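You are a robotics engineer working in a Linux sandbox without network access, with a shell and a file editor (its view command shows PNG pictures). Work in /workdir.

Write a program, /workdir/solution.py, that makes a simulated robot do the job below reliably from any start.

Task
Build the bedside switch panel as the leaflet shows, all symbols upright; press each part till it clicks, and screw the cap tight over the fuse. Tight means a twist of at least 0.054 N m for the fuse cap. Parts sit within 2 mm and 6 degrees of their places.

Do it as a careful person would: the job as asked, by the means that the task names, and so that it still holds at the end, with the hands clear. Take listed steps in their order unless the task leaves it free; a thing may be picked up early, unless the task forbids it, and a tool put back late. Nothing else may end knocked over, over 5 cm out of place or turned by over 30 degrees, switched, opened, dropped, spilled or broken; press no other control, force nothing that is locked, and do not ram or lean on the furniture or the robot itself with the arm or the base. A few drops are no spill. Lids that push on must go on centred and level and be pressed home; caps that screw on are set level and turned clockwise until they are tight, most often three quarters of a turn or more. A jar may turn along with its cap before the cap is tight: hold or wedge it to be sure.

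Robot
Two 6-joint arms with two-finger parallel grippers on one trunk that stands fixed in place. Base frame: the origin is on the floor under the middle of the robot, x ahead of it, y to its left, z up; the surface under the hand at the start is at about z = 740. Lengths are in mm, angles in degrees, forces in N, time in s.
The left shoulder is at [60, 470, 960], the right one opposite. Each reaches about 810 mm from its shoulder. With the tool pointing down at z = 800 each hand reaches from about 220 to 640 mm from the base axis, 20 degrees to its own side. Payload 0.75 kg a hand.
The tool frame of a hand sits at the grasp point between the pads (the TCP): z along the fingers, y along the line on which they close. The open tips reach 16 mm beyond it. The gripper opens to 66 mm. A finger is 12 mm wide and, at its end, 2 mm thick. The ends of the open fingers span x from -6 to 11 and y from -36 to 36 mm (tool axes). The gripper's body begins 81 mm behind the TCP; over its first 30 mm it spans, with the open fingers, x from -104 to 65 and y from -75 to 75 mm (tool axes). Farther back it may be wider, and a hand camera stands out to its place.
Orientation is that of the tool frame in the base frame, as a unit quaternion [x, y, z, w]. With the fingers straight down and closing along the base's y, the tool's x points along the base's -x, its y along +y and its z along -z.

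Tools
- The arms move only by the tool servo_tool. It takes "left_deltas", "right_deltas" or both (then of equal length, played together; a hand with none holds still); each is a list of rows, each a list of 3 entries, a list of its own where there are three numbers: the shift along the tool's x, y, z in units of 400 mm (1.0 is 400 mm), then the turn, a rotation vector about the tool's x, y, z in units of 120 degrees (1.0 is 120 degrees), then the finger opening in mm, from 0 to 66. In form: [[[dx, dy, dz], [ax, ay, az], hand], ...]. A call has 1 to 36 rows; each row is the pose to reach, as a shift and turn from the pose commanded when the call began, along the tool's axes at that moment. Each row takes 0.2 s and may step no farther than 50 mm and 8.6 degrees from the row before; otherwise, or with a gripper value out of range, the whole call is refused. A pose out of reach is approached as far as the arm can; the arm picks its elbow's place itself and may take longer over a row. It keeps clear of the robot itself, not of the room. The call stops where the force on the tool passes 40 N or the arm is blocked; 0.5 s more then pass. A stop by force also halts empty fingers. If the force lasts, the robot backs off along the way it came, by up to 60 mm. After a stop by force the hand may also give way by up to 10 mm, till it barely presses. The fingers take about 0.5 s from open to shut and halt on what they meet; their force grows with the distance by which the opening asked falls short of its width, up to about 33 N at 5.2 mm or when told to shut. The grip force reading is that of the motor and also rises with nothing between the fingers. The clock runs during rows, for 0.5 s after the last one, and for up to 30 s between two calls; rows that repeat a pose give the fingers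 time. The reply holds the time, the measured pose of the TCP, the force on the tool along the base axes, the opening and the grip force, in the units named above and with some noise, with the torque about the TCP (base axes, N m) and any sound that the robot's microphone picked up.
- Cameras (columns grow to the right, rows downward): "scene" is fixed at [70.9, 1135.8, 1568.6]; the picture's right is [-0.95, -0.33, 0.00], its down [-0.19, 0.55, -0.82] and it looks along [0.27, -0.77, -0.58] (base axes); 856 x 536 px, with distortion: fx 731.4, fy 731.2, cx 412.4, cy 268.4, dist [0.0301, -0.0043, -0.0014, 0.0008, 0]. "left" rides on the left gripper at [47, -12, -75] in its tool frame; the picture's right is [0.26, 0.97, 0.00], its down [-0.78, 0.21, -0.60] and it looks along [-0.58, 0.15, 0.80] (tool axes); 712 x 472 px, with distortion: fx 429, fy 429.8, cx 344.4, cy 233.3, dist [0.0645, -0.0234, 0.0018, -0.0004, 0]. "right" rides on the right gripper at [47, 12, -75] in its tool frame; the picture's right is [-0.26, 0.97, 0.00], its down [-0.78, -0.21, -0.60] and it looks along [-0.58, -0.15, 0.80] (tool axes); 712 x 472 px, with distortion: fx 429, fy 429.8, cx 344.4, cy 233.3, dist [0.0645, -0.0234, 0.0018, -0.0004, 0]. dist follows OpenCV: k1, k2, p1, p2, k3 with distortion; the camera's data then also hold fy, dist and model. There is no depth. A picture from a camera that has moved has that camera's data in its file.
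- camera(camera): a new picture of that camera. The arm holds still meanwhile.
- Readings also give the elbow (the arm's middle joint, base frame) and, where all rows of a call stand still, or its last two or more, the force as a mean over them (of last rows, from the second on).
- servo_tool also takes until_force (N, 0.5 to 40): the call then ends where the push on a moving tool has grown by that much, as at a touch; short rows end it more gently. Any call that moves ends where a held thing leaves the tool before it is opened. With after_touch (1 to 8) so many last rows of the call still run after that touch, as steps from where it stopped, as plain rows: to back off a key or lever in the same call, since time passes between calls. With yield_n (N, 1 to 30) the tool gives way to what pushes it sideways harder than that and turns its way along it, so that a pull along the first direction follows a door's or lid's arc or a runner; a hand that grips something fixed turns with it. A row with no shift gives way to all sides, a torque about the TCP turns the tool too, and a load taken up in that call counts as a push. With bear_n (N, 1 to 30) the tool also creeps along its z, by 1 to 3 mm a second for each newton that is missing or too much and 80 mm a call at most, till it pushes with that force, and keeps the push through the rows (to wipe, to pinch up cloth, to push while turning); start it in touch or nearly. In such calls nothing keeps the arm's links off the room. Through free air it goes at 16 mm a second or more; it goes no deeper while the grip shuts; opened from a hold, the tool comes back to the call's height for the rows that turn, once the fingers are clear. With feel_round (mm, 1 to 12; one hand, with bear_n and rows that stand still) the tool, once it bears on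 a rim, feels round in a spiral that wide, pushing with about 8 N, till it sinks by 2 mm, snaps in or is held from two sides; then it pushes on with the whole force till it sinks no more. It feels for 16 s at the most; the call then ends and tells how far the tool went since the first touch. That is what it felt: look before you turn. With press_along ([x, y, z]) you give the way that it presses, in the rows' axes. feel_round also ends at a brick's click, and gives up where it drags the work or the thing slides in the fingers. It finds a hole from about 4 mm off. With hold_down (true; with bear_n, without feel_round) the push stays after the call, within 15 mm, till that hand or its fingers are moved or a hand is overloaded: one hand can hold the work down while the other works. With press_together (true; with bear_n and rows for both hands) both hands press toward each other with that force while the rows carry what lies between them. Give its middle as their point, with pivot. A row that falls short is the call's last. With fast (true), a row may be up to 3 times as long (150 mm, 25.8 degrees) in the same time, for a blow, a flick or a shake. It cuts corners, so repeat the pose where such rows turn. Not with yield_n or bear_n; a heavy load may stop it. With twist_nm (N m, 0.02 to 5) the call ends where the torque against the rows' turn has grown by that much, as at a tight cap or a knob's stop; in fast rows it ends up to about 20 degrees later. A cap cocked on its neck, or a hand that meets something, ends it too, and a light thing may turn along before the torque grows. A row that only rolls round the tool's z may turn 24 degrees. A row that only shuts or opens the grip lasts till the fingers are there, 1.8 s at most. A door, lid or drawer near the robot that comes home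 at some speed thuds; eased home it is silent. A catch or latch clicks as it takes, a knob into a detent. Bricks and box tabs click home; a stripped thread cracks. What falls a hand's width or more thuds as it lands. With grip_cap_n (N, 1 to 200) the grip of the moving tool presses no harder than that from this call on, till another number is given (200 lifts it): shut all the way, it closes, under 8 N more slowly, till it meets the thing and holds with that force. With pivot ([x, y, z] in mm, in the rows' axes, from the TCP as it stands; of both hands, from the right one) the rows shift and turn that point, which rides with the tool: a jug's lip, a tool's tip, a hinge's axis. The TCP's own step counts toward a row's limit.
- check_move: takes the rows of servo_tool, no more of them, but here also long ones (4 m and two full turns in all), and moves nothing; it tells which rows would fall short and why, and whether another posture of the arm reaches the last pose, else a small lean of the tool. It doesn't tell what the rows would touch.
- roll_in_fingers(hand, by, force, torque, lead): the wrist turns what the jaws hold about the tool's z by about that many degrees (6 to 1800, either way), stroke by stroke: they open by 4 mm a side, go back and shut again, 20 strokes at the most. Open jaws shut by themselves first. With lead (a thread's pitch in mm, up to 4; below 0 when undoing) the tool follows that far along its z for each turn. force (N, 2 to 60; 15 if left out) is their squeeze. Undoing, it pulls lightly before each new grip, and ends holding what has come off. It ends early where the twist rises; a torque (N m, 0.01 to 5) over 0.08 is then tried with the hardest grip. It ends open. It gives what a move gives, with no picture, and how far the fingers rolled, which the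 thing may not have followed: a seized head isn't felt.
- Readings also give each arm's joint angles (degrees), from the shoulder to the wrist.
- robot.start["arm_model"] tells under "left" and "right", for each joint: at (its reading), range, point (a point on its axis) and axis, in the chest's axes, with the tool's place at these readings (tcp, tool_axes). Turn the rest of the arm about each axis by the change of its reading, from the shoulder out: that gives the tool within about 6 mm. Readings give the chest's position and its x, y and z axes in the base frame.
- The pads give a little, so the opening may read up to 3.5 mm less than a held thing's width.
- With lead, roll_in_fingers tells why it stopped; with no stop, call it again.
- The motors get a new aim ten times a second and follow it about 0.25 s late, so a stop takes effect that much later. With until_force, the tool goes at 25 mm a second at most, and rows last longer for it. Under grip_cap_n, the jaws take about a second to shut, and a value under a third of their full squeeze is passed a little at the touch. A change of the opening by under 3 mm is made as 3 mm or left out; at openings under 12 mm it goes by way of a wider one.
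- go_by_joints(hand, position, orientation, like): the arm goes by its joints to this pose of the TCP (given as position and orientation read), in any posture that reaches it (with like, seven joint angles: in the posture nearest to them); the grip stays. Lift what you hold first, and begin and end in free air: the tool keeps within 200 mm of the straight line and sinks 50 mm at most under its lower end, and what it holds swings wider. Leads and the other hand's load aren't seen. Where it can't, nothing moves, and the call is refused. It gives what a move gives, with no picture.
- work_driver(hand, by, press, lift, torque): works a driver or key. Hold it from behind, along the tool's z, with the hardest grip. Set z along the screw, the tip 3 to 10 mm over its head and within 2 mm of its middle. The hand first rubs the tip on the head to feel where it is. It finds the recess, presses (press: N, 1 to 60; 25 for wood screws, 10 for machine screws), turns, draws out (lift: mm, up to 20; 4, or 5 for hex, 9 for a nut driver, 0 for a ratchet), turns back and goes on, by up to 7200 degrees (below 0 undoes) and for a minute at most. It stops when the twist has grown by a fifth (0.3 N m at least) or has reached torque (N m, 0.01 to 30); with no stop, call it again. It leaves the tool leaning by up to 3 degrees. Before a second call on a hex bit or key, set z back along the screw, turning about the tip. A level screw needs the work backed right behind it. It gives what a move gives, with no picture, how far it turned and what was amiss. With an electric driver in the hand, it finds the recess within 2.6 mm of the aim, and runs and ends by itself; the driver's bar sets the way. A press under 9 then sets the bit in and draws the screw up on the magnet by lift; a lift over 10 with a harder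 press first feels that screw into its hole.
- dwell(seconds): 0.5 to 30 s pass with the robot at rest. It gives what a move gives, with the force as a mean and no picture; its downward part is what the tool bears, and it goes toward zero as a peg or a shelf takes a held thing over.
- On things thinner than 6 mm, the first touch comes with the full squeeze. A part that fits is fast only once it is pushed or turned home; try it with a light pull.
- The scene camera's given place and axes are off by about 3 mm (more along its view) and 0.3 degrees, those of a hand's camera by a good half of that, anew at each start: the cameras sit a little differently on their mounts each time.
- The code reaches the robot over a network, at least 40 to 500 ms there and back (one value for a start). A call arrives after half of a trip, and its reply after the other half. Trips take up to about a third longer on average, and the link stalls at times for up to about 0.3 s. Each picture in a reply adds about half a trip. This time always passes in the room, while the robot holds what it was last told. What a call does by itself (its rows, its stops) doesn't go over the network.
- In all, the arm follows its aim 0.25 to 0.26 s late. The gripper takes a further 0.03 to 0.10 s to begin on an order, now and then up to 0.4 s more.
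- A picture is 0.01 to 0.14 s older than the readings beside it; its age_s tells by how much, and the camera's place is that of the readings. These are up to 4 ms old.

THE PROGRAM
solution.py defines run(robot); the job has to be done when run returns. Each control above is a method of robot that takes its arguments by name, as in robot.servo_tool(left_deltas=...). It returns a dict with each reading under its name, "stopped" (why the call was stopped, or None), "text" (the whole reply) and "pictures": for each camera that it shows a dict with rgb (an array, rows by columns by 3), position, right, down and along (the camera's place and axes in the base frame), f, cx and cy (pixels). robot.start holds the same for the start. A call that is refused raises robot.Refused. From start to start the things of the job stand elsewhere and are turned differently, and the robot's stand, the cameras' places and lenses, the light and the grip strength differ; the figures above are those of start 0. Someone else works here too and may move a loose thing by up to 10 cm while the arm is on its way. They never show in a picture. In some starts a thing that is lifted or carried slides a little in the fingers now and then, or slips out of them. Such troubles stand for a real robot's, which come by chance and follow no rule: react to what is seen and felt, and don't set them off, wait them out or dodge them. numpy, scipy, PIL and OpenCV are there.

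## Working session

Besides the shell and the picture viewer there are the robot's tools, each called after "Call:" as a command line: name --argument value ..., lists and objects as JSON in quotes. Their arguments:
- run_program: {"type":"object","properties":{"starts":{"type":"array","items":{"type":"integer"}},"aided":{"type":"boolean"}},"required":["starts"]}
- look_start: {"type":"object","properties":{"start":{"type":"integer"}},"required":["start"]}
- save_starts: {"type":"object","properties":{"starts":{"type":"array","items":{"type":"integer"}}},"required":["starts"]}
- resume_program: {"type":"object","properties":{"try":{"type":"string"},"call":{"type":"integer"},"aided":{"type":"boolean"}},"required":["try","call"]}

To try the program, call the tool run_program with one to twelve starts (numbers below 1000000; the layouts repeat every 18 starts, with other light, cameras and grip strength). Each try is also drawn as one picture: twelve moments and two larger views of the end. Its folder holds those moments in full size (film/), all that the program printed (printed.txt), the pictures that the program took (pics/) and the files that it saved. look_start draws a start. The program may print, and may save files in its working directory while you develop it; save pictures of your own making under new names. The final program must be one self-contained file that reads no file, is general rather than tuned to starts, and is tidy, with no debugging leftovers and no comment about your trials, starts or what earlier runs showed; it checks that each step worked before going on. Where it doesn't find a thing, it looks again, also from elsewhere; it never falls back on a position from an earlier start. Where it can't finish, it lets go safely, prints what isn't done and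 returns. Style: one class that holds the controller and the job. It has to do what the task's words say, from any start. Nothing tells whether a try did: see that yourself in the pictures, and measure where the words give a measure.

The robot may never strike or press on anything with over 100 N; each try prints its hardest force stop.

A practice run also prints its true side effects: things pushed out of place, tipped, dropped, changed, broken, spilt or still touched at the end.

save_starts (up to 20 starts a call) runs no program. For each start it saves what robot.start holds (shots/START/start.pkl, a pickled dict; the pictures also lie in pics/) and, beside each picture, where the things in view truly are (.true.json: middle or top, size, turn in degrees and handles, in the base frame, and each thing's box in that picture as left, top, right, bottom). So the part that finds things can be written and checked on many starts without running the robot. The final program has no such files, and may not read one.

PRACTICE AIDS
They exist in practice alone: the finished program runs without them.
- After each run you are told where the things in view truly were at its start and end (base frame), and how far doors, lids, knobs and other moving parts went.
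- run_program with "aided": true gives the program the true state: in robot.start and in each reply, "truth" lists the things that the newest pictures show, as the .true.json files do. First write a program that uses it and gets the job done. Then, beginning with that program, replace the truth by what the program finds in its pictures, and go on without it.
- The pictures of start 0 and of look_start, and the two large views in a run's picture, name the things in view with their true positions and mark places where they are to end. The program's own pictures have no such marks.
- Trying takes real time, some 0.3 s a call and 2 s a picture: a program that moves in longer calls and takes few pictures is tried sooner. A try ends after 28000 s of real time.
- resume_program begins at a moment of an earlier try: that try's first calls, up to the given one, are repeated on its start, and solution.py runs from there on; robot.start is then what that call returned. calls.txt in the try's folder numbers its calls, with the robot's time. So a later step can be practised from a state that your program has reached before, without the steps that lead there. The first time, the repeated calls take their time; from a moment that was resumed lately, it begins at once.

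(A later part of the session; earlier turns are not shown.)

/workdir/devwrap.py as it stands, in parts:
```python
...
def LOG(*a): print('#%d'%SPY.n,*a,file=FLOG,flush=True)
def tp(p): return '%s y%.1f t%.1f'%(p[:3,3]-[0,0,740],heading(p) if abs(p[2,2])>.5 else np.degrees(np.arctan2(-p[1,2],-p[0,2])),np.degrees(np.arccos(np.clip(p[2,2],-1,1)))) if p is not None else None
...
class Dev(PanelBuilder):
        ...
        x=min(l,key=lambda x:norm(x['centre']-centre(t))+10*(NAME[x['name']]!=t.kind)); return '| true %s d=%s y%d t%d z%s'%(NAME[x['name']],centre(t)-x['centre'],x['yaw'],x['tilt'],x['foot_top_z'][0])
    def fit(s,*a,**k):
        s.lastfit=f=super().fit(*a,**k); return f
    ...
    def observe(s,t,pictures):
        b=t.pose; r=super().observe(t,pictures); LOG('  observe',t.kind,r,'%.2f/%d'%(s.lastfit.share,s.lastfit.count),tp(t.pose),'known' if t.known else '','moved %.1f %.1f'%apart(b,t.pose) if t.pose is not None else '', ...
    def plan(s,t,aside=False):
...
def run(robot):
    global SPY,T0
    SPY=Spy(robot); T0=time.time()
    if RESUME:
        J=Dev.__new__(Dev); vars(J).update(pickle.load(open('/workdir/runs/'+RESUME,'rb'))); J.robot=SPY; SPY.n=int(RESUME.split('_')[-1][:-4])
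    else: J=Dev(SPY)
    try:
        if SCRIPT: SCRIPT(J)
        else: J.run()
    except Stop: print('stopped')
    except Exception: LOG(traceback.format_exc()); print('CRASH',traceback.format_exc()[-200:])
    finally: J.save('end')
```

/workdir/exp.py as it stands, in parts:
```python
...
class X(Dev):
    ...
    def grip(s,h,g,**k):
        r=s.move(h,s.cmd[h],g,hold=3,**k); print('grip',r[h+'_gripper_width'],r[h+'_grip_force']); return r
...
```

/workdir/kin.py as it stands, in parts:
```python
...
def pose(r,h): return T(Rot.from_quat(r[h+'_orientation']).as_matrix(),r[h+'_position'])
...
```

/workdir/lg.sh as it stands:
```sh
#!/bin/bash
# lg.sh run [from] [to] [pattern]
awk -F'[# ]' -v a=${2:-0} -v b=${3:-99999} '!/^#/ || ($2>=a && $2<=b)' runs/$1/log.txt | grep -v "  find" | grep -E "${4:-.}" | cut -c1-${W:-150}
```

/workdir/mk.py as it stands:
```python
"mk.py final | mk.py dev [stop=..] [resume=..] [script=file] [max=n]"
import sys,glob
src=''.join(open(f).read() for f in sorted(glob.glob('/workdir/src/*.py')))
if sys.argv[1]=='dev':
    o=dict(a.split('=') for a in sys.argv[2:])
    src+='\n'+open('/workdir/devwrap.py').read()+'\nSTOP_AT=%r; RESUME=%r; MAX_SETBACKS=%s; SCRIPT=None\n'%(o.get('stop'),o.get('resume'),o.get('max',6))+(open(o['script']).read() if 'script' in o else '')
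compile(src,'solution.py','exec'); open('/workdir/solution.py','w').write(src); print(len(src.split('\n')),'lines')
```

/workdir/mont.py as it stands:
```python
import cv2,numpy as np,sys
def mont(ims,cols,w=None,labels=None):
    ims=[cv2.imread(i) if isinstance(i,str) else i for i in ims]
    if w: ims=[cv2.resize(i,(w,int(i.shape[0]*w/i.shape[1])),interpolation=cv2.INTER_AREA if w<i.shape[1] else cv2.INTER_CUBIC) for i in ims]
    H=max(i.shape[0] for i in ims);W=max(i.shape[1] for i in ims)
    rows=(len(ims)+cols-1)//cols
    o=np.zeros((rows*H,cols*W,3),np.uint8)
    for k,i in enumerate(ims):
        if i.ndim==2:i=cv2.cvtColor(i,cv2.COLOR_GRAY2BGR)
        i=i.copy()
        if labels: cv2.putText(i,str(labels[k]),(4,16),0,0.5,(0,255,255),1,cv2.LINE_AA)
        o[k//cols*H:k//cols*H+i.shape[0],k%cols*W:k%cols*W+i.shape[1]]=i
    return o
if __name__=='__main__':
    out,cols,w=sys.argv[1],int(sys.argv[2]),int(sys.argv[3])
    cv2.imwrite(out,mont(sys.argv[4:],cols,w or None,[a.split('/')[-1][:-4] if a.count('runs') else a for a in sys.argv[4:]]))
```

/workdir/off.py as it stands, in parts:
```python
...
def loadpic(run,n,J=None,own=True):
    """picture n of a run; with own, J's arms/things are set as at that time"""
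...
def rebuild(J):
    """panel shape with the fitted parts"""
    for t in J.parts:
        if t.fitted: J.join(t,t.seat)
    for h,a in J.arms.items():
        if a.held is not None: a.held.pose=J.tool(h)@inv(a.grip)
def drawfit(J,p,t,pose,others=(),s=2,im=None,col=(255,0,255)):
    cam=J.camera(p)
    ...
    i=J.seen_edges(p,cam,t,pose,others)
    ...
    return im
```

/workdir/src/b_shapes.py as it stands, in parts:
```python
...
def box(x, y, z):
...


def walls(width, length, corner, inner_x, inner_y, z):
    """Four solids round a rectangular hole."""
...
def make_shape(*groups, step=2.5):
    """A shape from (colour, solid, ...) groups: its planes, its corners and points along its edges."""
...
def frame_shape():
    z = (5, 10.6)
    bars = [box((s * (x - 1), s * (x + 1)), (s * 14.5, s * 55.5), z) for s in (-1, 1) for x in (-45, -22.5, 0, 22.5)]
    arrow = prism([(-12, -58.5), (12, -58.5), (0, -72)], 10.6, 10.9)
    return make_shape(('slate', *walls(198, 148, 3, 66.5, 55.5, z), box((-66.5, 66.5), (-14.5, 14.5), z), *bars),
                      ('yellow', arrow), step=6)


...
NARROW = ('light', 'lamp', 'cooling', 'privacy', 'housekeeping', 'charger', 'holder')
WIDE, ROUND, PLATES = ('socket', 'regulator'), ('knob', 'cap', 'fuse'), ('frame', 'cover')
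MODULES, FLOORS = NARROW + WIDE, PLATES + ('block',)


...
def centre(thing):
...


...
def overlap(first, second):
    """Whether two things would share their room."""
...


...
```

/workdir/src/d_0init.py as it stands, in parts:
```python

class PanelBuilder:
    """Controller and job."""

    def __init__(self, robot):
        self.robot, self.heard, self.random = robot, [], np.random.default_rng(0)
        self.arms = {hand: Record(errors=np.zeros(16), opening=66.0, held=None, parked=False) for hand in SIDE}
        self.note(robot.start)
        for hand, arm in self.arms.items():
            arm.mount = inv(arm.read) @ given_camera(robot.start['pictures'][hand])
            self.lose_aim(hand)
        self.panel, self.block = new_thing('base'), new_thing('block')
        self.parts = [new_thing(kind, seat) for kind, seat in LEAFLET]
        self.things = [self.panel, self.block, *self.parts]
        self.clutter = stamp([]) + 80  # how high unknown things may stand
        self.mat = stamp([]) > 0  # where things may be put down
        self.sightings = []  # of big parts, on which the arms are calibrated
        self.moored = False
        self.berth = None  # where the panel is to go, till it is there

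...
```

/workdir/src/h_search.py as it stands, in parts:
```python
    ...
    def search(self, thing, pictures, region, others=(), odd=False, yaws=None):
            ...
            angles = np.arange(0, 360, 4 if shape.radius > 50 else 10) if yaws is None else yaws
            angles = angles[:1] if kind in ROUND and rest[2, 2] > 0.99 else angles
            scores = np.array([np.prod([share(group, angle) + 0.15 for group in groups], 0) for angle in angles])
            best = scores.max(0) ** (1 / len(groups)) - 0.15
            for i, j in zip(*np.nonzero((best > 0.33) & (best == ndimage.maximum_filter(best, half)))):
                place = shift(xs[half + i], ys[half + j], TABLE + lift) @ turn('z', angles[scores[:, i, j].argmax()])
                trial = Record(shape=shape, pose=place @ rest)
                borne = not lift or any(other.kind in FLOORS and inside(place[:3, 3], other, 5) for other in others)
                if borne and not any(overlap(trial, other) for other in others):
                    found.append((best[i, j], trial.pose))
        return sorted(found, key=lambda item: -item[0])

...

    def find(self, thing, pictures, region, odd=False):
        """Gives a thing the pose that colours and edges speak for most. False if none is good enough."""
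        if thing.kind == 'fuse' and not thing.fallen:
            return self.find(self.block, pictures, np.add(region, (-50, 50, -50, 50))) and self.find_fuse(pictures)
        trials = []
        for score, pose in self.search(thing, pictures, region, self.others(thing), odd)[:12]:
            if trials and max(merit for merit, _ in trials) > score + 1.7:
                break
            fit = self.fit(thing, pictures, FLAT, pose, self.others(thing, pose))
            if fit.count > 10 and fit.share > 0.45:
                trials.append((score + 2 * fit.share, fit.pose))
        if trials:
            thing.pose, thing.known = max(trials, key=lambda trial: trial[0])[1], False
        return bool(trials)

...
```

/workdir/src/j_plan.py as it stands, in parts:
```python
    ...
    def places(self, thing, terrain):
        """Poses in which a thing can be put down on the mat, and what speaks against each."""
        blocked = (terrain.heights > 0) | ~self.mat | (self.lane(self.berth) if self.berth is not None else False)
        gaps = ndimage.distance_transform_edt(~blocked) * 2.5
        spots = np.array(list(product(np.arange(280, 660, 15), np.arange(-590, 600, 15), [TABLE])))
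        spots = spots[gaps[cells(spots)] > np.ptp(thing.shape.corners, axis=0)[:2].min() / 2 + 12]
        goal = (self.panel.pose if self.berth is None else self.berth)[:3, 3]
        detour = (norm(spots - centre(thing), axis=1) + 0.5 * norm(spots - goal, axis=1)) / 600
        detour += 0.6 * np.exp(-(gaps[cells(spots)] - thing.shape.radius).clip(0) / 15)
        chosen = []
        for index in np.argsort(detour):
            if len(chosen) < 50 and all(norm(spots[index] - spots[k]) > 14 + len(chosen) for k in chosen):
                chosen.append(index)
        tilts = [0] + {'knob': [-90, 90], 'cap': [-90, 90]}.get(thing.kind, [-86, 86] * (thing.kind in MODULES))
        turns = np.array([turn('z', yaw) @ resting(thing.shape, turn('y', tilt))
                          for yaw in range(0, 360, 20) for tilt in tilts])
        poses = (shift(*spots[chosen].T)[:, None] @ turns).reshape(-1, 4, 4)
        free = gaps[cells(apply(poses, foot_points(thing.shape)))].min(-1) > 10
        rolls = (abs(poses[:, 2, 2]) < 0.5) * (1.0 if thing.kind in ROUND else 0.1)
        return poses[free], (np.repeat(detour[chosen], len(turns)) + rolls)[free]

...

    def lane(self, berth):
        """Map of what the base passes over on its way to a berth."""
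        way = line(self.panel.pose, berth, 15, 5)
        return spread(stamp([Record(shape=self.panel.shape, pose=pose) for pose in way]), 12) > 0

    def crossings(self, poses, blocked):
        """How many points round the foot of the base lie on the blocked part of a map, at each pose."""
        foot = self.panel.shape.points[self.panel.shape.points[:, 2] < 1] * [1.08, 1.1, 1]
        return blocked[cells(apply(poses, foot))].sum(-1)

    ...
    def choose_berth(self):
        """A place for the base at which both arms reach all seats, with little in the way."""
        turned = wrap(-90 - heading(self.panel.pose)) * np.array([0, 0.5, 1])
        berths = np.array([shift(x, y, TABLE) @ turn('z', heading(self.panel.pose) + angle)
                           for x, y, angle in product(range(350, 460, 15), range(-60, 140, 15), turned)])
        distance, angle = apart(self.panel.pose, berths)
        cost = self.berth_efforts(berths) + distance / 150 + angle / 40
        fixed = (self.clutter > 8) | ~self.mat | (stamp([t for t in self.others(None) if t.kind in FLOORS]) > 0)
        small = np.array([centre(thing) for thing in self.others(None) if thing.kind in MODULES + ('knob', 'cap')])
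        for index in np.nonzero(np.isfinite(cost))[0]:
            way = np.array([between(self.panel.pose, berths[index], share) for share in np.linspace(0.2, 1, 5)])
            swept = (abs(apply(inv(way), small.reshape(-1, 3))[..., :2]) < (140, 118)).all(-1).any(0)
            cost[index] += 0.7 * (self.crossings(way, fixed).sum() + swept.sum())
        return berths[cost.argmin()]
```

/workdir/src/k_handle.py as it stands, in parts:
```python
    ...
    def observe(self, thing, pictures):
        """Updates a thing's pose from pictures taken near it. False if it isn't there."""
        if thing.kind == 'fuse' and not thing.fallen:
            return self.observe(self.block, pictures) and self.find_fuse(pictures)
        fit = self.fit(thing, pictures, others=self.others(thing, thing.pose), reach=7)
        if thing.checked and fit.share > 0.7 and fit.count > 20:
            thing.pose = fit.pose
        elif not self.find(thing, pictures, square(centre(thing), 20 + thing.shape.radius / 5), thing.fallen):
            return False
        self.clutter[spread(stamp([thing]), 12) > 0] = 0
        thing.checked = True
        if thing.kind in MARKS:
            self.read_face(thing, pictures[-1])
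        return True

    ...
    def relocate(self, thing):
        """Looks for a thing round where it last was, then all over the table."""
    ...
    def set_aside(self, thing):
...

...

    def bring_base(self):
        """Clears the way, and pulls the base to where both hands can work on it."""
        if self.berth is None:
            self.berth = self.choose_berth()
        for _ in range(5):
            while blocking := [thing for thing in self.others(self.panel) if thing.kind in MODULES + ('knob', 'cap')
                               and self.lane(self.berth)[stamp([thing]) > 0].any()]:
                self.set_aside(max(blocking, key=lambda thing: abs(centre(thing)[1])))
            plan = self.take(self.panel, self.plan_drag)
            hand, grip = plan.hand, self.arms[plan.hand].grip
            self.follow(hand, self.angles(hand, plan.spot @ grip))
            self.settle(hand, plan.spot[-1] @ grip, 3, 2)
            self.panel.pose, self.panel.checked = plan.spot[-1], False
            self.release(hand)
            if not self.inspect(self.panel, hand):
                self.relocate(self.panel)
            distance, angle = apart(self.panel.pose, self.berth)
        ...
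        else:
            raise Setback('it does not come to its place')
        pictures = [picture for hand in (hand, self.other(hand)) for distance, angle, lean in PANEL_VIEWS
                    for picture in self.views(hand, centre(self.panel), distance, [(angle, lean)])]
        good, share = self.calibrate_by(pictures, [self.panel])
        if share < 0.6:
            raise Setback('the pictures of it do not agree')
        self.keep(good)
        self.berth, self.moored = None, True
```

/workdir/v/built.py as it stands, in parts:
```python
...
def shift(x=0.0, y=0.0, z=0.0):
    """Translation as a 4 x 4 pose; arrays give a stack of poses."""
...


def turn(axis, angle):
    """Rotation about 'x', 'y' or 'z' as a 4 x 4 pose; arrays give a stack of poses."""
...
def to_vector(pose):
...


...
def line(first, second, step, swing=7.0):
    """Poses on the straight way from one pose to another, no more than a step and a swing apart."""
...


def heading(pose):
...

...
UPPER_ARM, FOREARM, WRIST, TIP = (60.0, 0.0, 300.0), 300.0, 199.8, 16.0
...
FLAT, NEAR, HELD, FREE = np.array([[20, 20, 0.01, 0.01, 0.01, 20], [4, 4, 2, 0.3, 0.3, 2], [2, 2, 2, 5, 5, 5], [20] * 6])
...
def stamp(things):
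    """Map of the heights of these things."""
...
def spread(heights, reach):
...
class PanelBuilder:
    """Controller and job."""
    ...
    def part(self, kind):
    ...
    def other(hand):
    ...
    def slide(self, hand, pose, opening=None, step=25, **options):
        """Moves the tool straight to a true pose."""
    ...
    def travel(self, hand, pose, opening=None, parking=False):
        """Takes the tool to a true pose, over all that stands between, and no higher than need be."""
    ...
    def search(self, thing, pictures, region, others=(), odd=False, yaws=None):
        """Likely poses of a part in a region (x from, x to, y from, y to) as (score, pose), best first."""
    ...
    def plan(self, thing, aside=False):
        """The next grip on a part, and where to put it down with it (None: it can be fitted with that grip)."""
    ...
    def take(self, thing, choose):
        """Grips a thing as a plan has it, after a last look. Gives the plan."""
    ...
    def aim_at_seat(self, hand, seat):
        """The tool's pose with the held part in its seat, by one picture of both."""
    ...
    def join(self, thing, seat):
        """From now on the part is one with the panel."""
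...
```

View /workdir/v/m.png

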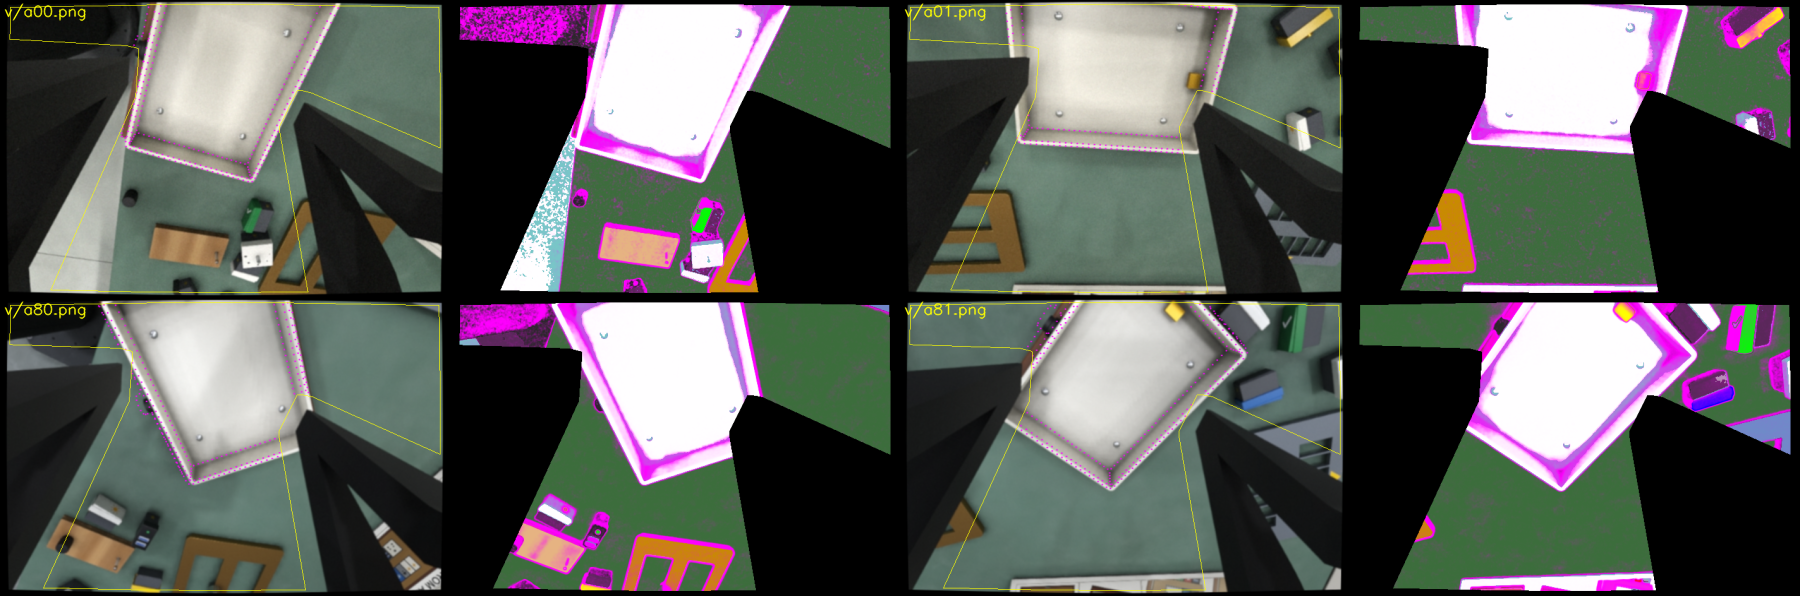

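```bash
cd /workdir && python3 - <<'E'
p='src/b_shapes.py'; s=open(p).read()
s=s.replace("""    return make_shape(('slate', *walls(198, 148, 3, 66.5, 55.5, z), box((-66.5, 66.5), (-14.5, 14.5), z), *bars),
""","""    lips = [box((-60, 60), (s * 65, s * 67), (0, 5)) for s in (-1, 1)]
    return make_shape(('slate', *walls(198, 148, 3, 66.5, 55.5, z), box((-66.5, 66.5), (-14.5, 14.5), z), *bars, *lips),
""")
open(p,'w').write(s)

p='src/h_search.py'; s=open(p).read()
s=s.replace("if borne and not any(overlap(trial, other) for other in others):","if borne and not any(overlap(trial, other) for other in others if other.shape.radius > shape.radius / 2):")
s=s.replace("""            fit = self.fit(thing, pictures, FLAT, pose, self.others(thing, pose))
            if fit.count > 10 and fit.share > 0.45:""","""            fit = self.fit_near(thing, pictures, pose)
            if fit.count > 10 and fit.share > 0.45:""")
s=s.replace("""    def find(self, thing""",'''    def fit_near(self, thing, pictures, pose):
        """Fits a lying thing near a pose; a big one, whose parallel edges can mislead, from several beginnings."""
        others = self.others(thing, pose)
        best = self.fit(thing, pictures, FLAT, pose, others, reach=6)
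        for x, y, yaw in sorted(product((0, -9, 9), (0, -9, 9), (0, -6, 6)), key=norm)[1:]:
            if best.share > 0.8 or thing.shape.radius < 50 or len(pictures) > 3:
                break
            fit = self.fit(thing, pictures, FLAT, pose @ shift(x, y) @ turn('z', yaw), others, reach=7)
            best = max(best, fit, key=lambda fit: fit.share * min(fit.count, 100))
        return best

    def find(self, thing''')
open(p,'w').write(s)

p='src/k_handle.py'; s=open(p).read()
s=s.replace("""        fit = self.fit(thing, pictures, others=self.others(thing, thing.pose), reach=7)
        if thing.checked and fit.share > 0.7 and fit.count > 20:""","""        fit = self.fit_near(thing, pictures, thing.pose)
        if (thing.checked or thing.shape.radius > 50) and fit.share > 0.68 and fit.count > 20:""")
s=s.replace("""            while blocking := [thing for thing in self.others(self.panel) if thing.kind in MODULES + ('knob', 'cap')
                               and self.lane(self.berth)[stamp([thing]) > 0].any()]:
                self.set_aside(max(blocking, key=lambda thing: abs(centre(thing)[1])))
""","""            self.clear_lane()
""")
s=s.replace("""    def bring_base(self):
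        \"\"\"Clears the way, and pulls the base to where both hands can work on it.\"\"\"
""","""    def clear_lane(self):
        \"\"\"Sets aside the small parts that the base would run into.\"\"\"
        for _ in self.parts:
            way = self.plan_drag().spot
            way = [Record(shape=self.panel.shape, pose=pose) for pose in (*way[::2], *line(way[-1], self.berth, 15, 5))]
            self.lane |= spread(stamp(way), 12) > 0
            blocking = [thing for thing in self.others(self.panel)
                        if thing.kind in SMALL and self.lane[stamp([thing]) > 0].any()]
            if not blocking:
                break
            self.set_aside(max(blocking, key=lambda thing: abs(centre(thing)[1])))

    def bring_base(self):
        \"\"\"Pulls the base to where both hands can work on it.\"\"\"
        if self.panel.pose is None:
            self.relocate(self.panel)
""")
s=s.replace("        self.berth, self.moored = None, True\n","        self.berth, self.moored, self.lane[:] = None, True, False\n")
open(p,'w').write(s)

p='src/j_plan.py'; s=open(p).read()
s=s.replace("~self.mat | (self.lane(self.berth) if self.berth is not None else False)","~self.mat | self.lane")
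a=s.index("    def lane(self"); b=s.index("    def crossings")
s=s[:a]+s[b:]
s=s.replace("thing.kind in MODULES + ('knob', 'cap')","thing.kind in SMALL")
open(p,'w').write(s)
p='src/b_shapes.py'; s=open(p).read()
s=s.replace("MODULES, FLOORS = NARROW + WIDE, PLATES + ('block',)","MODULES, FLOORS = NARROW + WIDE, PLATES + ('block',)\nSMALL = MODULES + ('knob', 'cap')")
open(p,'w').write(s)
p='src/d_0init.py'; s=open(p).read()
s=s.replace("        self.sightings = []","        self.lane = stamp([]) > 0  # what has to stay free for the base to pass\n        self.sightings = []")
open(p,'w').write(s)
p='devwrap.py'; s=open(p).read()
s=s.replace("""    def fit(s,*a,**k):""","""    def fit_near(s,*a,**k):
        f=super().fit_near(*a,**k); s.fits=getattr(s,'fits',[])+[f]; return f
    def plan_drag(s):
        p=super().plan_drag(); LOG('  drag',p.hand,p.grip[:3,3],'->',tp(p.spot[-1])); return p
    def fit(s,*a,**k):""")
s=s.replace("b=t.pose; r=super().observe(t,pictures); LOG(","b=t.pose; s.fits=[]; r=super().observe(t,pictures); s.lastfit=max(s.fits,key=lambda f:f.share) if s.fits else s.lastfit; LOG(")
s=s.replace("LOG(traceback.format_exc()); print('CRASH',traceback.format_exc()[-200:])","LOG('CRASH',traceback.format_exc()[-1500:]); print('CRASH')")
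open(p,'w').write(s)
E
cat > t.py <<'E'
from off import *
for run,ns in (('019_start0',(134,136)),('019_start8',(154,156)),('016_start10',(161,163)),('019_start10',(187,189))):
    J,p=loadpic(run,ns[1]); ps=[loadpic(run,ns[0],J,False)[1],p]
    t=J.panel if run!='019_start10' else J.parts[0]; t.pose[2,3]=740; t0=time.time(); f=J.fit_near(t,ps,t.pose); print(f.pose[:3,3],heading(f.pose),f.share,time.time()-t0)
E
python3 t.py; python3 mk.py dev stop=cover max=1
```

```text
[372.78  58.94 740.  ] -95.33754203899322 0.868087 0.14304161071777344
[416.53 134.14 740.  ] -40.903638222587304 0.71932435 1.2914834022521973
[355.36 101.71 740.  ] -89.50741795396883 0.82205164 0.22899389266967773
[521.29 325.9  740.  ] -87.86862389885314 0.8220122 0.07049155235290527
1563 lines
```

Call:
run_program --starts '[0,8]' --aided true

```text
start 0: the program ran to its end; ended at 1458 s after 761 calls; force stops 0; side effects: sp fuse is still touched; picture: runs/020_start0/film.png
truly, at the start (base frame, mm): switch panel base middle [566.0, 102.0, 766.0], turned -100.0 degrees; fuse middle [440.0, -208.0, 756.0], turned -90.0 degrees; grid frame middle [620.0, 347.0, 745.0], turned 82.0 degrees; light switch middle [448.0, 296.0, 751.0], turned 116.0 degrees; light switch middle [478.0, -90.0, 751.0], turned -23.0 degrees; lamp switch middle [363.0, 426.0, 751.0], turned -50.0 degrees; cooling switch middle [443.0, 369.0, 751.0], turned -157.0 degrees; fan regulator middle [380.0, -105.0, 761.0], turned -169.0 degrees; socket module middle [401.0, 129.0, 755.0], turned -27.0 degrees; charger module middle [412.0, -307.0, 751.0], turned 31.0 degrees; privacy switch middle [437.0, 455.0, 751.0], turned 90.0 degrees; housekeeping switch middle [373.0, 18.0, 751.0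], turned 93.0 degrees; fuse holder middle [321.0, 174.0, 751.0], turned -169.0 degrees; fuse cap middle [300.0, -131.0, 749.0], turned -77.0 degrees; cover plate middle [613.0, -189.0, 745.0], turned 89.0 degrees; regulator knob middle [486.0, -315.0, 747.0], turned 172.0 degrees
truly, at the end (base frame, mm): switch panel base middle [389.0, 17.0, 766.0], turned -103.0 degrees; grid frame middle [389.0, 17.0, 793.0], turned -103.0 degrees; light switch middle [431.0, 42.0, 795.0], turned -103.0 degrees; light switch middle [436.0, 64.0, 795.0], turned -103.0 degrees; lamp switch middle [426.0, 20.0, 795.0], turned -102.0 degrees; cooling switch middle [420.0, -2.0, 795.0], turned -103.0 degrees; fan regulator middle [413.0, -35.0, 798.0], turned -103.0 degrees; socket module middle [365.0, 69.0, 793.0], turned -103.0 degrees; charger module middle [357.0, 36.0, 793.0], turned -103.0 degrees; privacy switch middle [352.0, 14.0, 795.0], turned -102.0 degrees; housekeeping switch middle [347.0, -8.0, 795.0], turned -104.0 degrees; fuse holder middle [342.0, -31.0, 835.0], turned -102.0 degrees; fuse cap middle [300.0, -131.0, 749.0], turned -77.0 degrees; cover plate middle [613.0, -189.0, 745.0], turned 89.0 degrees; regulator knob middle [486.0, -315.0, 747.0], turned 172.0 degrees; fuse block middle [396.0, -208.0, 745.0], turned -90.0 degrees
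light: it slipped out of the fingers
holder: it does not go in
stopped

start 8: the program ran to its end; ended at 686 s after 388 calls; force stops 0; side effects: none; picture: runs/020_start8/film.png
truly, at the start (base frame, mm): switch panel base middle [586.0, 119.0, 766.0], turned -14.0 degrees; fuse middle [410.0, -194.0, 756.0], turned -95.0 degrees; grid frame middle [572.0, 361.0, 745.0], turned -166.0 degrees; light switch middle [393.0, 232.0, 751.0], turned -26.0 degrees; light switch middle [320.0, 13.0, 751.0], turned -166.0 degrees; lamp switch middle [387.0, 73.0, 751.0], turned -5.0 degrees; cooling switch middle [346.0, 141.0, 751.0], turned -16.0 degrees; fan regulator middle [371.0, -306.0, 761.0], turned 62.0 degrees; socket module middle [410.0, 385.0, 755.0], turned 114.0 degrees; charger module middle [329.0, -92.0, 751.0], turned 135.0 degrees; privacy switch middle [358.0, 463.0, 751.0], turned -149.0 degrees; housekeeping switch middle [415.0, 140.0, 751.0], turned -158.0 degrees; fuse holder middle [420.0, -29.0, 751.0], turned -9.0 degrees; fuse cap middle [331.0, -186.0, 759.0], turned -119.0 degrees; cover plate middle [586.0, -185.0, 745.0], turned -75.0 degrees; regulator knob middle [578.0, -194.0, 757.0], turned 94.0 degrees
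truly, at the end (base frame, mm): switch panel base middle [385.0, 54.0, 766.0], turned -86.0 degrees; grid frame middle [385.0, 54.0, 793.0], turned -86.0 degrees; light switch middle [418.0, 90.0, 795.0], turned -86.0 degrees; light switch middle [416.0, 113.0, 795.0], turned -86.0 degrees; lamp switch middle [323.0, 261.0, 751.0], turned 180.0 degrees; cooling switch middle [446.0, 456.0, 751.0], turned 139.0 degrees; fan regulator middle [371.0, -306.0, 761.0], turned 62.0 degrees; socket module middle [410.0, 385.0, 755.0], turned 114.0 degrees; charger module middle [574.0, -356.0, 751.0], turned -40.0 degrees; privacy switch middle [358.0, 463.0, 751.0], turned -149.0 degrees; housekeeping switch middle [518.0, 470.0, 751.0], turned 100.0 degrees; fuse holder middle [469.0, -219.0, 758.0], turned -80.0 degrees; fuse cap middle [331.0, -186.0, 759.0], turned -119.0 degrees; cover plate middle [586.0, -185.0, 745.0], turned -75.0 degrees; regulator knob middle [578.0, -194.0, 757.0], turned 94.0 degrees; vane middle [377.0, -482.0, 778.0], turned -90.0 degrees
base: the fingers missed it
lamp: it could not be made out
stopped
```

```bash
cd /workdir && cat > sm.py <<'E'
"sm.py run...: one-line story of each run"
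import sys,re,glob
for pat in sys.argv[1:]:
  for d in sorted(glob.glob('/workdir/runs/'+pat+'*')):
    out=[]; last=None; L=open(d+'/log.txt').read().split('\n'); takes=0; F=0
    for i,l in enumerate(L):
        m=re.match(r'#(\d+) +(.*)',l)
        if not m: continue
        n,t=m.groups()
        if t.startswith('==== take'): out.append('+')
        elif t.startswith('===='): out.append(' %s@%s'%(t.split()[1][:5],n))
        elif t.startswith('heard'):
            f=re.search(r'F \[\S+ \S+ (\S+)\] w (\S+)',L[i+1]); out.append('(%s%s)'%(t[7:].replace('snap',''),'%.0f%s'%(float(f[1]),'p'*(float(f[2])<1)) if f else ''))
        elif t.startswith('STOPPED'): out.append('[STOP@%s]'%n)
        elif t.startswith('!!'): out.append('[!%s@%s]'%(t.split('Setback:')[-1].strip()[:28],n))
        elif t.startswith('CRASH'): out.append('[CRASH@%s]'%n)
        elif t.startswith('observe') and ' False ' in t: out.append('[gone %s@%s]'%(t.split()[1][:5],n))
        elif t.startswith('drag'): pass
    print(d.split('/')[-1]+':',''.join(out),re.findall(r'real \d+ sim \d+',L[-2])[:1])
E
python3 sm.py 020
```

```text
020_start0:  surve@0 base@59+++++ frame@161(22) light@184[STOP@191][!it slipped out of the finger@191]+[gone light@194]++(27) light@256+(27) lamp@294+(31) cooli@367+(23) regul@416[gone regul@419](20) socke@452(20) charg@502++(28) priva@550+(20) house@620(25) holde@656+[!it does not go in@761] end@761 ['real 1109 sim 1458']
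020_start8:  surve@0 base@59+[!the fingers missed it@82]+[gone cooli@84]++++++++++ frame@268(32) light@287+(22) light@347+(20) lamp@380[!it could not be made out@388] end@388 ['real 534 sim 685']
```

```bash
cd /workdir && ./lg.sh 020_start0 184 205; ./lg.sh 020_start0 670 700; echo; ./lg.sh 020_start8 72 86; ./lg.sh 020_start8 84 270 "drag|observe base|berth|calib";  ./lg.sh 020_start8 380 390; grep berth runs/020_start8/log.txt
```

```text
#184 ==== light real 315 sim 411
#184   plan light right lean 30 q [17.0 35.0 101.0 45.0 37.0 81.0] -> None 0.0s
#187   observe light True 0.79/163 [489.9 -244.6 0.0] y-100.0 t0.0 known moved 0.5 0.0 | true light d=[-5.1 -1.6 -0.6] y-100 t0 z740.0
#187   plan light right lean 30 q [17.0 35.0 101.0 45.0 37.0 81.0] -> None 0.0s
#191    STOPPED stopped in row 11 (right hand): the held thing left the tool; the commanded pose is now the measured one
#191 !! SETBACK <run_path>.Setback: it slipped out of the fingers
#191 ==== take light real 326 sim 431
#191   plan light left lean 31 q [41.0 55.0 47.0 28.0 64.0 113.0] -> None 0.0s
#194   observe light False 0.12/163 [471.7 -13.4 74.7] y-101.3 t1.2 known moved 0.0 0.0 | true frame d=[79.8 -28.0 39.0] y-103 t0 z787.0
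#205   observe light True 0.77/332 [511.3 -182.1 9.5] y-41.1 t86.0  moved 4.6 0.0 | true light d=[-3.8 -0.8 -0.3] y-41 t86 z739.0
#205   plan light right lean 0 q [36.0 50.0 69.0 -1.0 59.0 76.0] -> [623.3 -361.1 9.5] y-40.0 t86.0 0.8s
#670 ==== take holder real 980 sim 1323
#670   plan holder left lean 10 q [39.0 30.0 106.0 -13.0 49.0 130.0] -> None 0.0s
#672   observe holder True 0.87/124 [386.1 250.4 0.0] y80.1 t0.0 known moved 0.4 0.1 | true holder d=[-2.9 -0.6 0.0] y80 t0 z740.0
#672   plan holder left lean 10 q [39.0 30.0 106.0 -13.0 49.0 130.0] -> None 0.0s
#679   hold holder w 43.8 0.82/95 [0.3 -0.3 -2.2 -1.3 -3.5 -0.9] | true holder d=[-3.7 -0.1 2.0] y-104 t4 z815.0
#679   aim 0.67/159 panel moved [-0.2 -0.0 0.5 -0.0 0.0 0.3]
#680     slide push 0 miss [0.3 -0.2 0.6] F [7.2 -12.8 -1.9] w 43.8
#681     slide push 0 miss [-0.7 0.6 0.8] F [1.7 -1.5 2.8] w 43.8
#682     slide push 0 miss [-1.1 1.0 -1.2] F [-6.5 9.4 0.0] w 43.8
#683     slide push 0 miss [-0.8 0.7 -1.0] F [-5.6 9.0 0.5] w 43.8
#684     slide push 0 miss [0.9 -1.3 0.0] F [2.0 -4.3 -2.1] w 43.8
#685     slide push 0.1 miss [1.7 -2.5 10.6] F [-1.5 3.9 12.9] w 43.8
#687   hold holder w 43.8 0.77/95 [0.0 -0.3 0.7 -0.5 -0.1 -0.1] | true holder d=[-3.6 0.2 1.7] y-102 t1 z823.0
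#687   aim 0.70/152 panel moved [-0.1 -0.2 0.4 -0.0 0.0 0.0]
#688     slide push 0 miss [-0.4 -0.0 -1.6] F [1.6 -1.3 2.0] w 43.8
#689     slide push 0 miss [-0.6 0.1 -1.8] F [5.7 -9.1 -4.0] w 43.8
#690     slide push 0 miss [-0.0 0.4 -1.3] F [1.4 -1.3 -3.6] w 43.8
#691     slide push 0 miss [-0.0 0.7 -1.0] F [2.0 -2.5 -3.1] w 43.8
#692     slide push 0 miss [-0.2 1.4 -1.6] F [-0.2 1.2 2.4] w 43.8
#693     slide push 0 miss [0.3 0.9 -1.6] F [-0.7 1.4 -3.5] w 43.8
#694     slide push 0 miss [0.4 0.6 -1.1] F [3.1 -6.1 -3.8] w 43.8
#695     slide push 0 miss [0.6 1.3 -0.4] F [-2.9 4.7 -0.7] w 43.8
#696     slide push 0.1 miss [1.7 -1.0 10.2] F [-3.3 6.2 14.3] w 43.8
#698   hold holder w 43.8 0.79/95 [0.1 0.3 -0.0 -0.7 -0.1 -0.1] | true holder d=[-3.7 -0.2 2.2] y-103 t1 z817.0
#698   aim 0.67/164 panel moved [0.6 0.4 0.7 -0.0 0.0 0.1]
#699     slide push 0 miss [0.3 -0.4 2.3] F [-0.7 1.4 2.3] w 43.8
#700     slide push 0 miss [0.2 -0.4 1.6] F [-0.7 1.5 2.2] w 43.8

#73   drag left [-78.0 -72.0 54.0] -> [428.9 144.7 0.0] y-39.1 t0.0
#73 ==== take cooling real 138 sim 141
#73   plan cooling left lean 0 q [49.0 34.0 102.0 1.0 44.0 -145.0] -> [431.7 471.1 9.5] y140.0 t86.0 0.6s
#76   observe cooling True 0.51/132 [367.0 141.6 9.5] y-14.7 t86.0  moved 0.5 0.5 | true cooling d=[4.3 5.0 -0.3] y-16 t86 z739.0
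#76   plan cooling left lean 0 q [49.0 34.0 102.0 1.0 44.0 -144.0] -> [431.7 471.1 9.5] y140.0 t86.0 0.4s
#82 !! SETBACK <run_path>.Setback: the fingers missed it
#82   drag left [-78.0 -72.0 54.0] -> [428.9 144.7 0.0] y-39.1 t0.0
#82 ==== take cooling real 149 sim 160
#82   plan cooling left lean 0 q [49.0 34.0 102.0 1.0 44.0 -144.0] -> [431.7 471.1 9.5] y140.0 t86.0 0.6s
#84   observe cooling False 0.12/131 [367.0 141.6 9.5] y-14.7 t86.0  moved 0.0 0.0 | true cooling d=[-25.7 -55.0 -0.3] y-20 t86 z739.0
#105   drag left [-78.0 -72.0 54.0] -> [428.9 144.7 0.0] y-39.1 t0.0
#119   drag left [-78.0 -72.0 54.0] -> [428.9 144.7 0.0] y-39.1 t0.0
#132   drag left [-78.0 -72.0 54.0] -> [428.9 144.7 0.0] y-39.1 t0.0
#146   drag left [-78.0 -72.0 54.0] -> [428.9 144.7 0.0] y-39.1 t0.0
#161   drag left [-78.0 -72.0 54.0] -> [428.9 144.7 0.0] y-39.1 t0.0
#161   drag left [-78.0 -72.0 54.0] -> [428.9 144.7 0.0] y-39.1 t0.0
#163   observe base True 0.77/342 [590.4 125.3 -0.0] y-13.6 t0.0  moved 0.4 0.0 | true base d=[4.3 5.9 -0.0] y-14 t0 z740.0
#163   drag left [-78.0 -72.0 54.0] -> [428.9 144.6 0.0] y-39.1 t0.0
#176   observe base True 0.73/480 [432.4 146.7 0.0] y-38.8 t0.0  moved 4.0 0.4 | true base d=[4.1 5.3 0.0] y-39 t0 z740.0
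#176   drag left [-78.0 72.0 54.0] -> [464.4 31.9 -0.0] y-48.7 t0.0
#190   drag left [-39.0 72.0 54.0] -> [436.0 23.2 -0.0] y-50.7 t0.0
#204   drag left [-39.0 72.0 54.0] -> [436.0 23.2 -0.0] y-50.7 t0.0
#204   drag left [-39.0 72.0 54.0] -> [436.0 23.2 -0.0] y-50.7 t0.0
#207   observe base True 0.86/160 [431.7 147.0 0.0] y-38.6 t0.0  moved 0.7 0.2 | true base d=[3.4 5.6 0.0] y-39 t0 z740.0
#207   drag left [-39.0 72.0 54.0] -> [436.0 23.2 -0.0] y-50.7 t0.0
#221   observe base True 0.67/528 [437.6 25.7 -0.0] y-49.8 t0.0  moved 3.0 0.9 | true base d=[5.2 4.4 -0.0] y-50 t0 z740.0
#221   drag left [-78.0 -72.0 54.0] -> [416.1 87.1 -0.0] y-71.4 t0.0
#221   drag left [-78.0 -72.0 54.0] -> [416.1 87.1 -0.0] y-71.4 t0.0
#223   observe base True 0.67/368 [437.5 26.2 -0.0] y-49.8 t0.0  moved 0.5 0.0 | true base d=[5.1 4.9 -0.0] y-50 t0 z740.0
#223   drag left [-78.0 -72.0 54.0] -> [416.2 87.2 0.0] y-71.3 t0.0
#235   observe base True 0.77/519 [416.2 85.1 -0.0] y-71.4 t0.0  moved 2.1 0.1 | true base d=[4.7 5.0 -0.0] y-72 t0 z740.0
#235   drag right [97.0 30.3 51.4] -> [388.8 57.8 0.0] y-86.3 t0.0
#235   drag right [97.0 30.3 51.4] -> [388.8 57.8 0.0] y-86.3 t0.0
#238   observe base True 0.90/89 [414.3 85.0 -0.0] y-71.7 t0.0  moved 1.9 0.3 | true base d=[2.8 4.8 -0.0] y-72 t0 z740.0
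#238   drag right [97.0 30.3 51.4] -> [388.4 57.7 0.0] y-86.1 t0.0
#251   observe base True 0.76/473 [389.7 57.7 0.0] y-85.9 t0.0  moved 1.3 0.1 | true base d=[3.2 4.6 0.0] y-86 t0 z740.0
#268 calibrate 4 share 1.00 ['[390.5 57.9 0.0] y-85.9 t0.0']
#380 ==== lamp real 516 sim 659
#380   plan lamp left lean 45 q [26.0 48.0 88.0 19.0 86.0 -161.0] -> [370.0 250.0 0.0] y20.0 t0.0 0.9s
#382   observe lamp True 0.63/163 [311.4 263.5 9.5] y-178.7 t86.0 known moved 3.3 1.3 | true lamp d=[5.7 2.9 -0.3] y180 t86 z739.0
#382   plan lamp left lean 40 q [27.0 44.0 92.0 18.0 80.0 21.0] -> [460.0 295.0 0.0] y-160.0 t0.0 1.3s
#384   observe lamp True 0.67/153 [309.1 264.9 9.5] y-179.8 t86.0  moved 2.8 1.1 | true lamp d=[3.4 4.0 -0.3] y180 t86 z739.0
#384   plan lamp left lean 45 q [26.0 48.0 88.0 19.0 86.0 -161.0] -> [370.0 250.0 0.0] y20.0 t0.0 1.0s
#386   observe lamp True 0.66/163 [312.1 263.7 9.5] y-178.8 t86.0 known moved 3.3 1.0 | true lamp d=[6.5 3.0 -0.3] y180 t86 z739.0
#386   plan lamp left lean 40 q [27.0 45.0 92.0 18.0 81.0 20.0] -> [460.0 295.0 0.0] y-160.0 t0.0 0.7s
#388   observe lamp True 0.67/153 [309.1 264.9 9.5] y-179.9 t86.0  moved 3.3 1.0 | true lamp d=[3.4 3.9 -0.3] y180 t86 z739.0
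#388   plan lamp left lean 45 q [26.0 48.0 88.0 19.0 86.0 -161.0] -> [370.0 250.0 0.0] y20.0 t0.0 0.9s
#388 !! SETBACK <run_path>.Setback: it could not be made out
#388 ==== end real 534 sim 685
#59 berth [395.0 60.0 0.0] y-90.0 t0.0
```

```bash
cd /workdir && cat > aimv.py <<'E'
"aimv.py run n [scale]: held + panel fits"
from off import *
J,p=loadpic(sys.argv[1],int(sys.argv[2])); rebuild(J); S=int(sys.argv[3]) if len(sys.argv)>3 else 2
h=J.arms[p.hand].held
f=J.fit(h,[p],HELD,reach=7); h.pose=f.pose; print(f.share)
im=drawfit(J,p,h,h.pose,[],s=S,col=(255,255,0))
f=J.fit(J.panel,[p],NEAR,others=[h],reach=7); print(f.share,f.count,to_vector(inv(f.pose@h.seat)@h.pose))
im=drawfit(J,p,J.panel,f.pose,[h],s=S,im=im,col=(0,255,0))
cv2.imwrite('v/m.png',im[:400*S,60*S:620*S])
for t in p.truth or []:
    if t['foot_top_z'][1]>790: print(t['name'],t['centre'],t['yaw'],t['tilt'])
E
python3 aimv.py 020_start0 698; ./lg.sh 020_start0 700 762 "push 0.1|hold"
```

```text
0.78995425
0.6673901 164 [-0.77 -0.39 41.88 -0.39 -0.21 -0.99]
switch panel base [389.0, 17.0, 766.0] -103.0 0
grid frame [389.0, 17.0, 793.0] -103.0 0
light switch [431.0, 42.0, 795.0] -103.0 0
light switch [436.0, 64.0, 795.0] -103.0 0
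lamp switch [425.0, 20.0, 795.0] -102.0 0
cooling switch [420.0, -2.0, 795.0] -103.0 0
fan regulator [413.0, -35.0, 798.0] -103.0 0
socket module [365.0, 69.0, 793.0] -103.0 0
charger module [357.0, 36.0, 793.0] -103.0 0
privacy switch [352.0, 14.0, 795.0] -102.0 0
housekeeping switch [347.0, -8.0, 795.0] -104.0 0
fuse holder [342.0, -30.0, 835.0] -103.0 1
#706     slide push 0.1 miss [2.1 -3.1 11.1] F [1.5 -1.2 16.9] w 43.8
#708   hold holder w 43.8 0.76/95 [-0.1 -0.3 0.1 -0.4 0.2 -0.0] | true holder d=[-3.7 0.2 1.4] y-102 t1 z817.0
#717     slide push 0.1 miss [1.0 -0.7 9.6] F [-0.1 0.4 17.2] w 43.8
#719   hold holder w 43.7 0.84/98 [0.1 0.5 -2.9 1.5 -3.4 0.1] | true holder d=[-4.1 0.2 1.8] y-102 t4 z813.0
#728     slide push 0.1 miss [1.0 -2.9 11.1] F [-1.8 4.6 13.9] w 43.7
#730   hold holder w 43.8 0.78/98 [0.2 -0.1 0.3 -0.6 -0.1 -0.1] | true holder d=[-3.5 0.9 1.6] y-102 t1 z817.0
#739     slide push 0.1 miss [2.5 -3.0 10.9] F [1.1 0.5 13.7] w 43.8
#741   hold holder w 43.8 0.76/99 [-0.1 -0.4 0.3 -0.6 -0.1 0.1] | true holder d=[-3.9 0.6 1.8] y-102 t1 z817.0
#750     slide push 0.1 miss [1.3 -2.7 10.6] F [-0.7 2.3 13.0] w 43.8
#752   hold holder w 43.8 0.73/99 [0.1 -0.1 0.2 -0.9 0.0 0.1] | true holder d=[-3.4 0.9 1.6] y-102 t1 z817.0
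#760     slide push 0.1 miss [2.0 -1.0 9.3] F [-1.4 5.8 15.8] w 43.8
```

View /workdir/v/m.png

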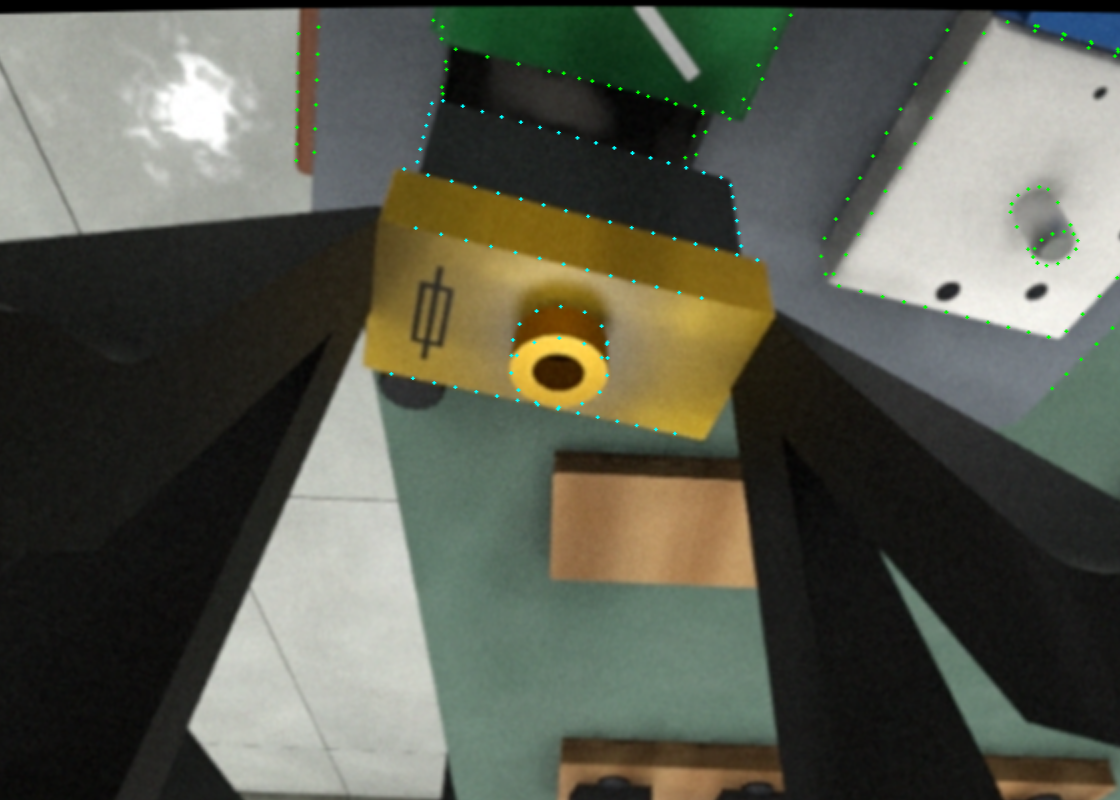

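```bash
cd /workdir && ./lg.sh 020_start0 600 656 "push (2|9) " ; cat > s1.py <<'E'
def SCRIPT(J):
    t=J.part('holder'); plan=J.take(t,lambda:J.plan(t)); hand=plan.hand; arm=J.arms[hand]; seat=t.seat
    J.travel(hand,shift(z=44)@J.panel.pose@seat@arm.grip)
    tool=J.aim_at_seat(hand,seat); R=J.panel.pose[:3,:3]
    for h in (37,33,29,26,24,22,20,18,16,14,12):
        PanelBuilder.slide(J,hand,shift(z=h)@tool,step=4,push=0.1 if h<24 else 0)
        LOG('h',h,R.T@((J.tool(hand)-tool)@[0,0,TIP,1])[:3],'F',R.T@arm.force,'q',arm.q)
        if h in(24,12): J.aim_at_seat(hand,seat); LOG('seen',to_vector(inv(J.lastfit.pose@seat)@t.pose))
E
python3 mk.py dev script=s1.py resume=020_start0/ck_670.pkl
```

```text
#615     slide push 2 miss [-1.1 0.1 2.0] F [-2.4 1.4 6.3] w 43.8
#616     slide push 9 miss [-0.7 -0.1 1.6] F [-3.1 4.5 14.0] w 43.8
#650     slide push 2 miss [0.2 -0.3 1.9] F [-1.1 -2.6 8.4] w 43.8
#651     slide push 9 miss [0.4 -0.2 1.6] F [-3.3 -4.3 15.7] w 43.8
1571 lines
```

Call:
resume_program --try "020_start0" --call 670 --aided true

```text
start 0: the program ran to its end; ended at 1360 s after 22 calls; force stops 0; side effects: sp fuse is still touched; picture: runs/021_start0/film.png
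truly, at the start (base frame, mm): switch panel base middle [566.0, 102.0, 766.0], turned -100.0 degrees; fuse middle [440.0, -208.0, 756.0], turned -90.0 degrees; grid frame middle [620.0, 347.0, 745.0], turned 82.0 degrees; light switch middle [448.0, 296.0, 751.0], turned 116.0 degrees; light switch middle [478.0, -90.0, 751.0], turned -23.0 degrees; lamp switch middle [363.0, 426.0, 751.0], turned -50.0 degrees; cooling switch middle [443.0, 369.0, 751.0], turned -157.0 degrees; fan regulator middle [380.0, -105.0, 761.0], turned -169.0 degrees; socket module middle [401.0, 129.0, 755.0], turned -27.0 degrees; charger module middle [412.0, -307.0, 751.0], turned 31.0 degrees; privacy switch middle [437.0, 455.0, 751.0], turned 90.0 degrees; housekeeping switch middle [373.0, 18.0, 751.0], turned 93.0 degrees; fuse holder middle [321.0, 174.0, 751.0], turned -169.0 degrees; fuse cap middle [300.0, -131.0, 749.0], turned -77.0 degrees; cover plate middle [613.0, -189.0, 745.0], turned 89.0 degrees; regulator knob middle [486.0, -315.0, 747.0], turned 172.0 degrees
truly, at the end (base frame, mm): switch panel base middle [389.0, 17.0, 766.0], turned -103.0 degrees; grid frame middle [389.0, 17.0, 793.0], turned -103.0 degrees; light switch middle [431.0, 42.0, 795.0], turned -103.0 degrees; light switch middle [436.0, 64.0, 795.0], turned -103.0 degrees; lamp switch middle [425.0, 20.0, 795.0], turned -102.0 degrees; cooling switch middle [420.0, -2.0, 795.0], turned -103.0 degrees; fan regulator middle [413.0, -35.0, 798.0], turned -103.0 degrees; socket module middle [365.0, 69.0, 793.0], turned -103.0 degrees; charger module middle [357.0, 36.0, 793.0], turned -103.0 degrees; privacy switch middle [352.0, 14.0, 795.0], turned -102.0 degrees; housekeeping switch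 middle [347.0, -8.0, 795.0], turned -103.0 degrees; fuse holder middle [343.0, -31.0, 815.0], turned -103.0 degrees; fuse cap middle [300.0, -131.0, 749.0], turned -77.0 degrees; cover plate middle [613.0, -189.0, 745.0], turned 89.0 degrees; fuse block middle [396.0, -208.0, 745.0], turned -90.0 degrees; vane middle [377.0, -482.0, 778.0], turned -90.0 degrees
```

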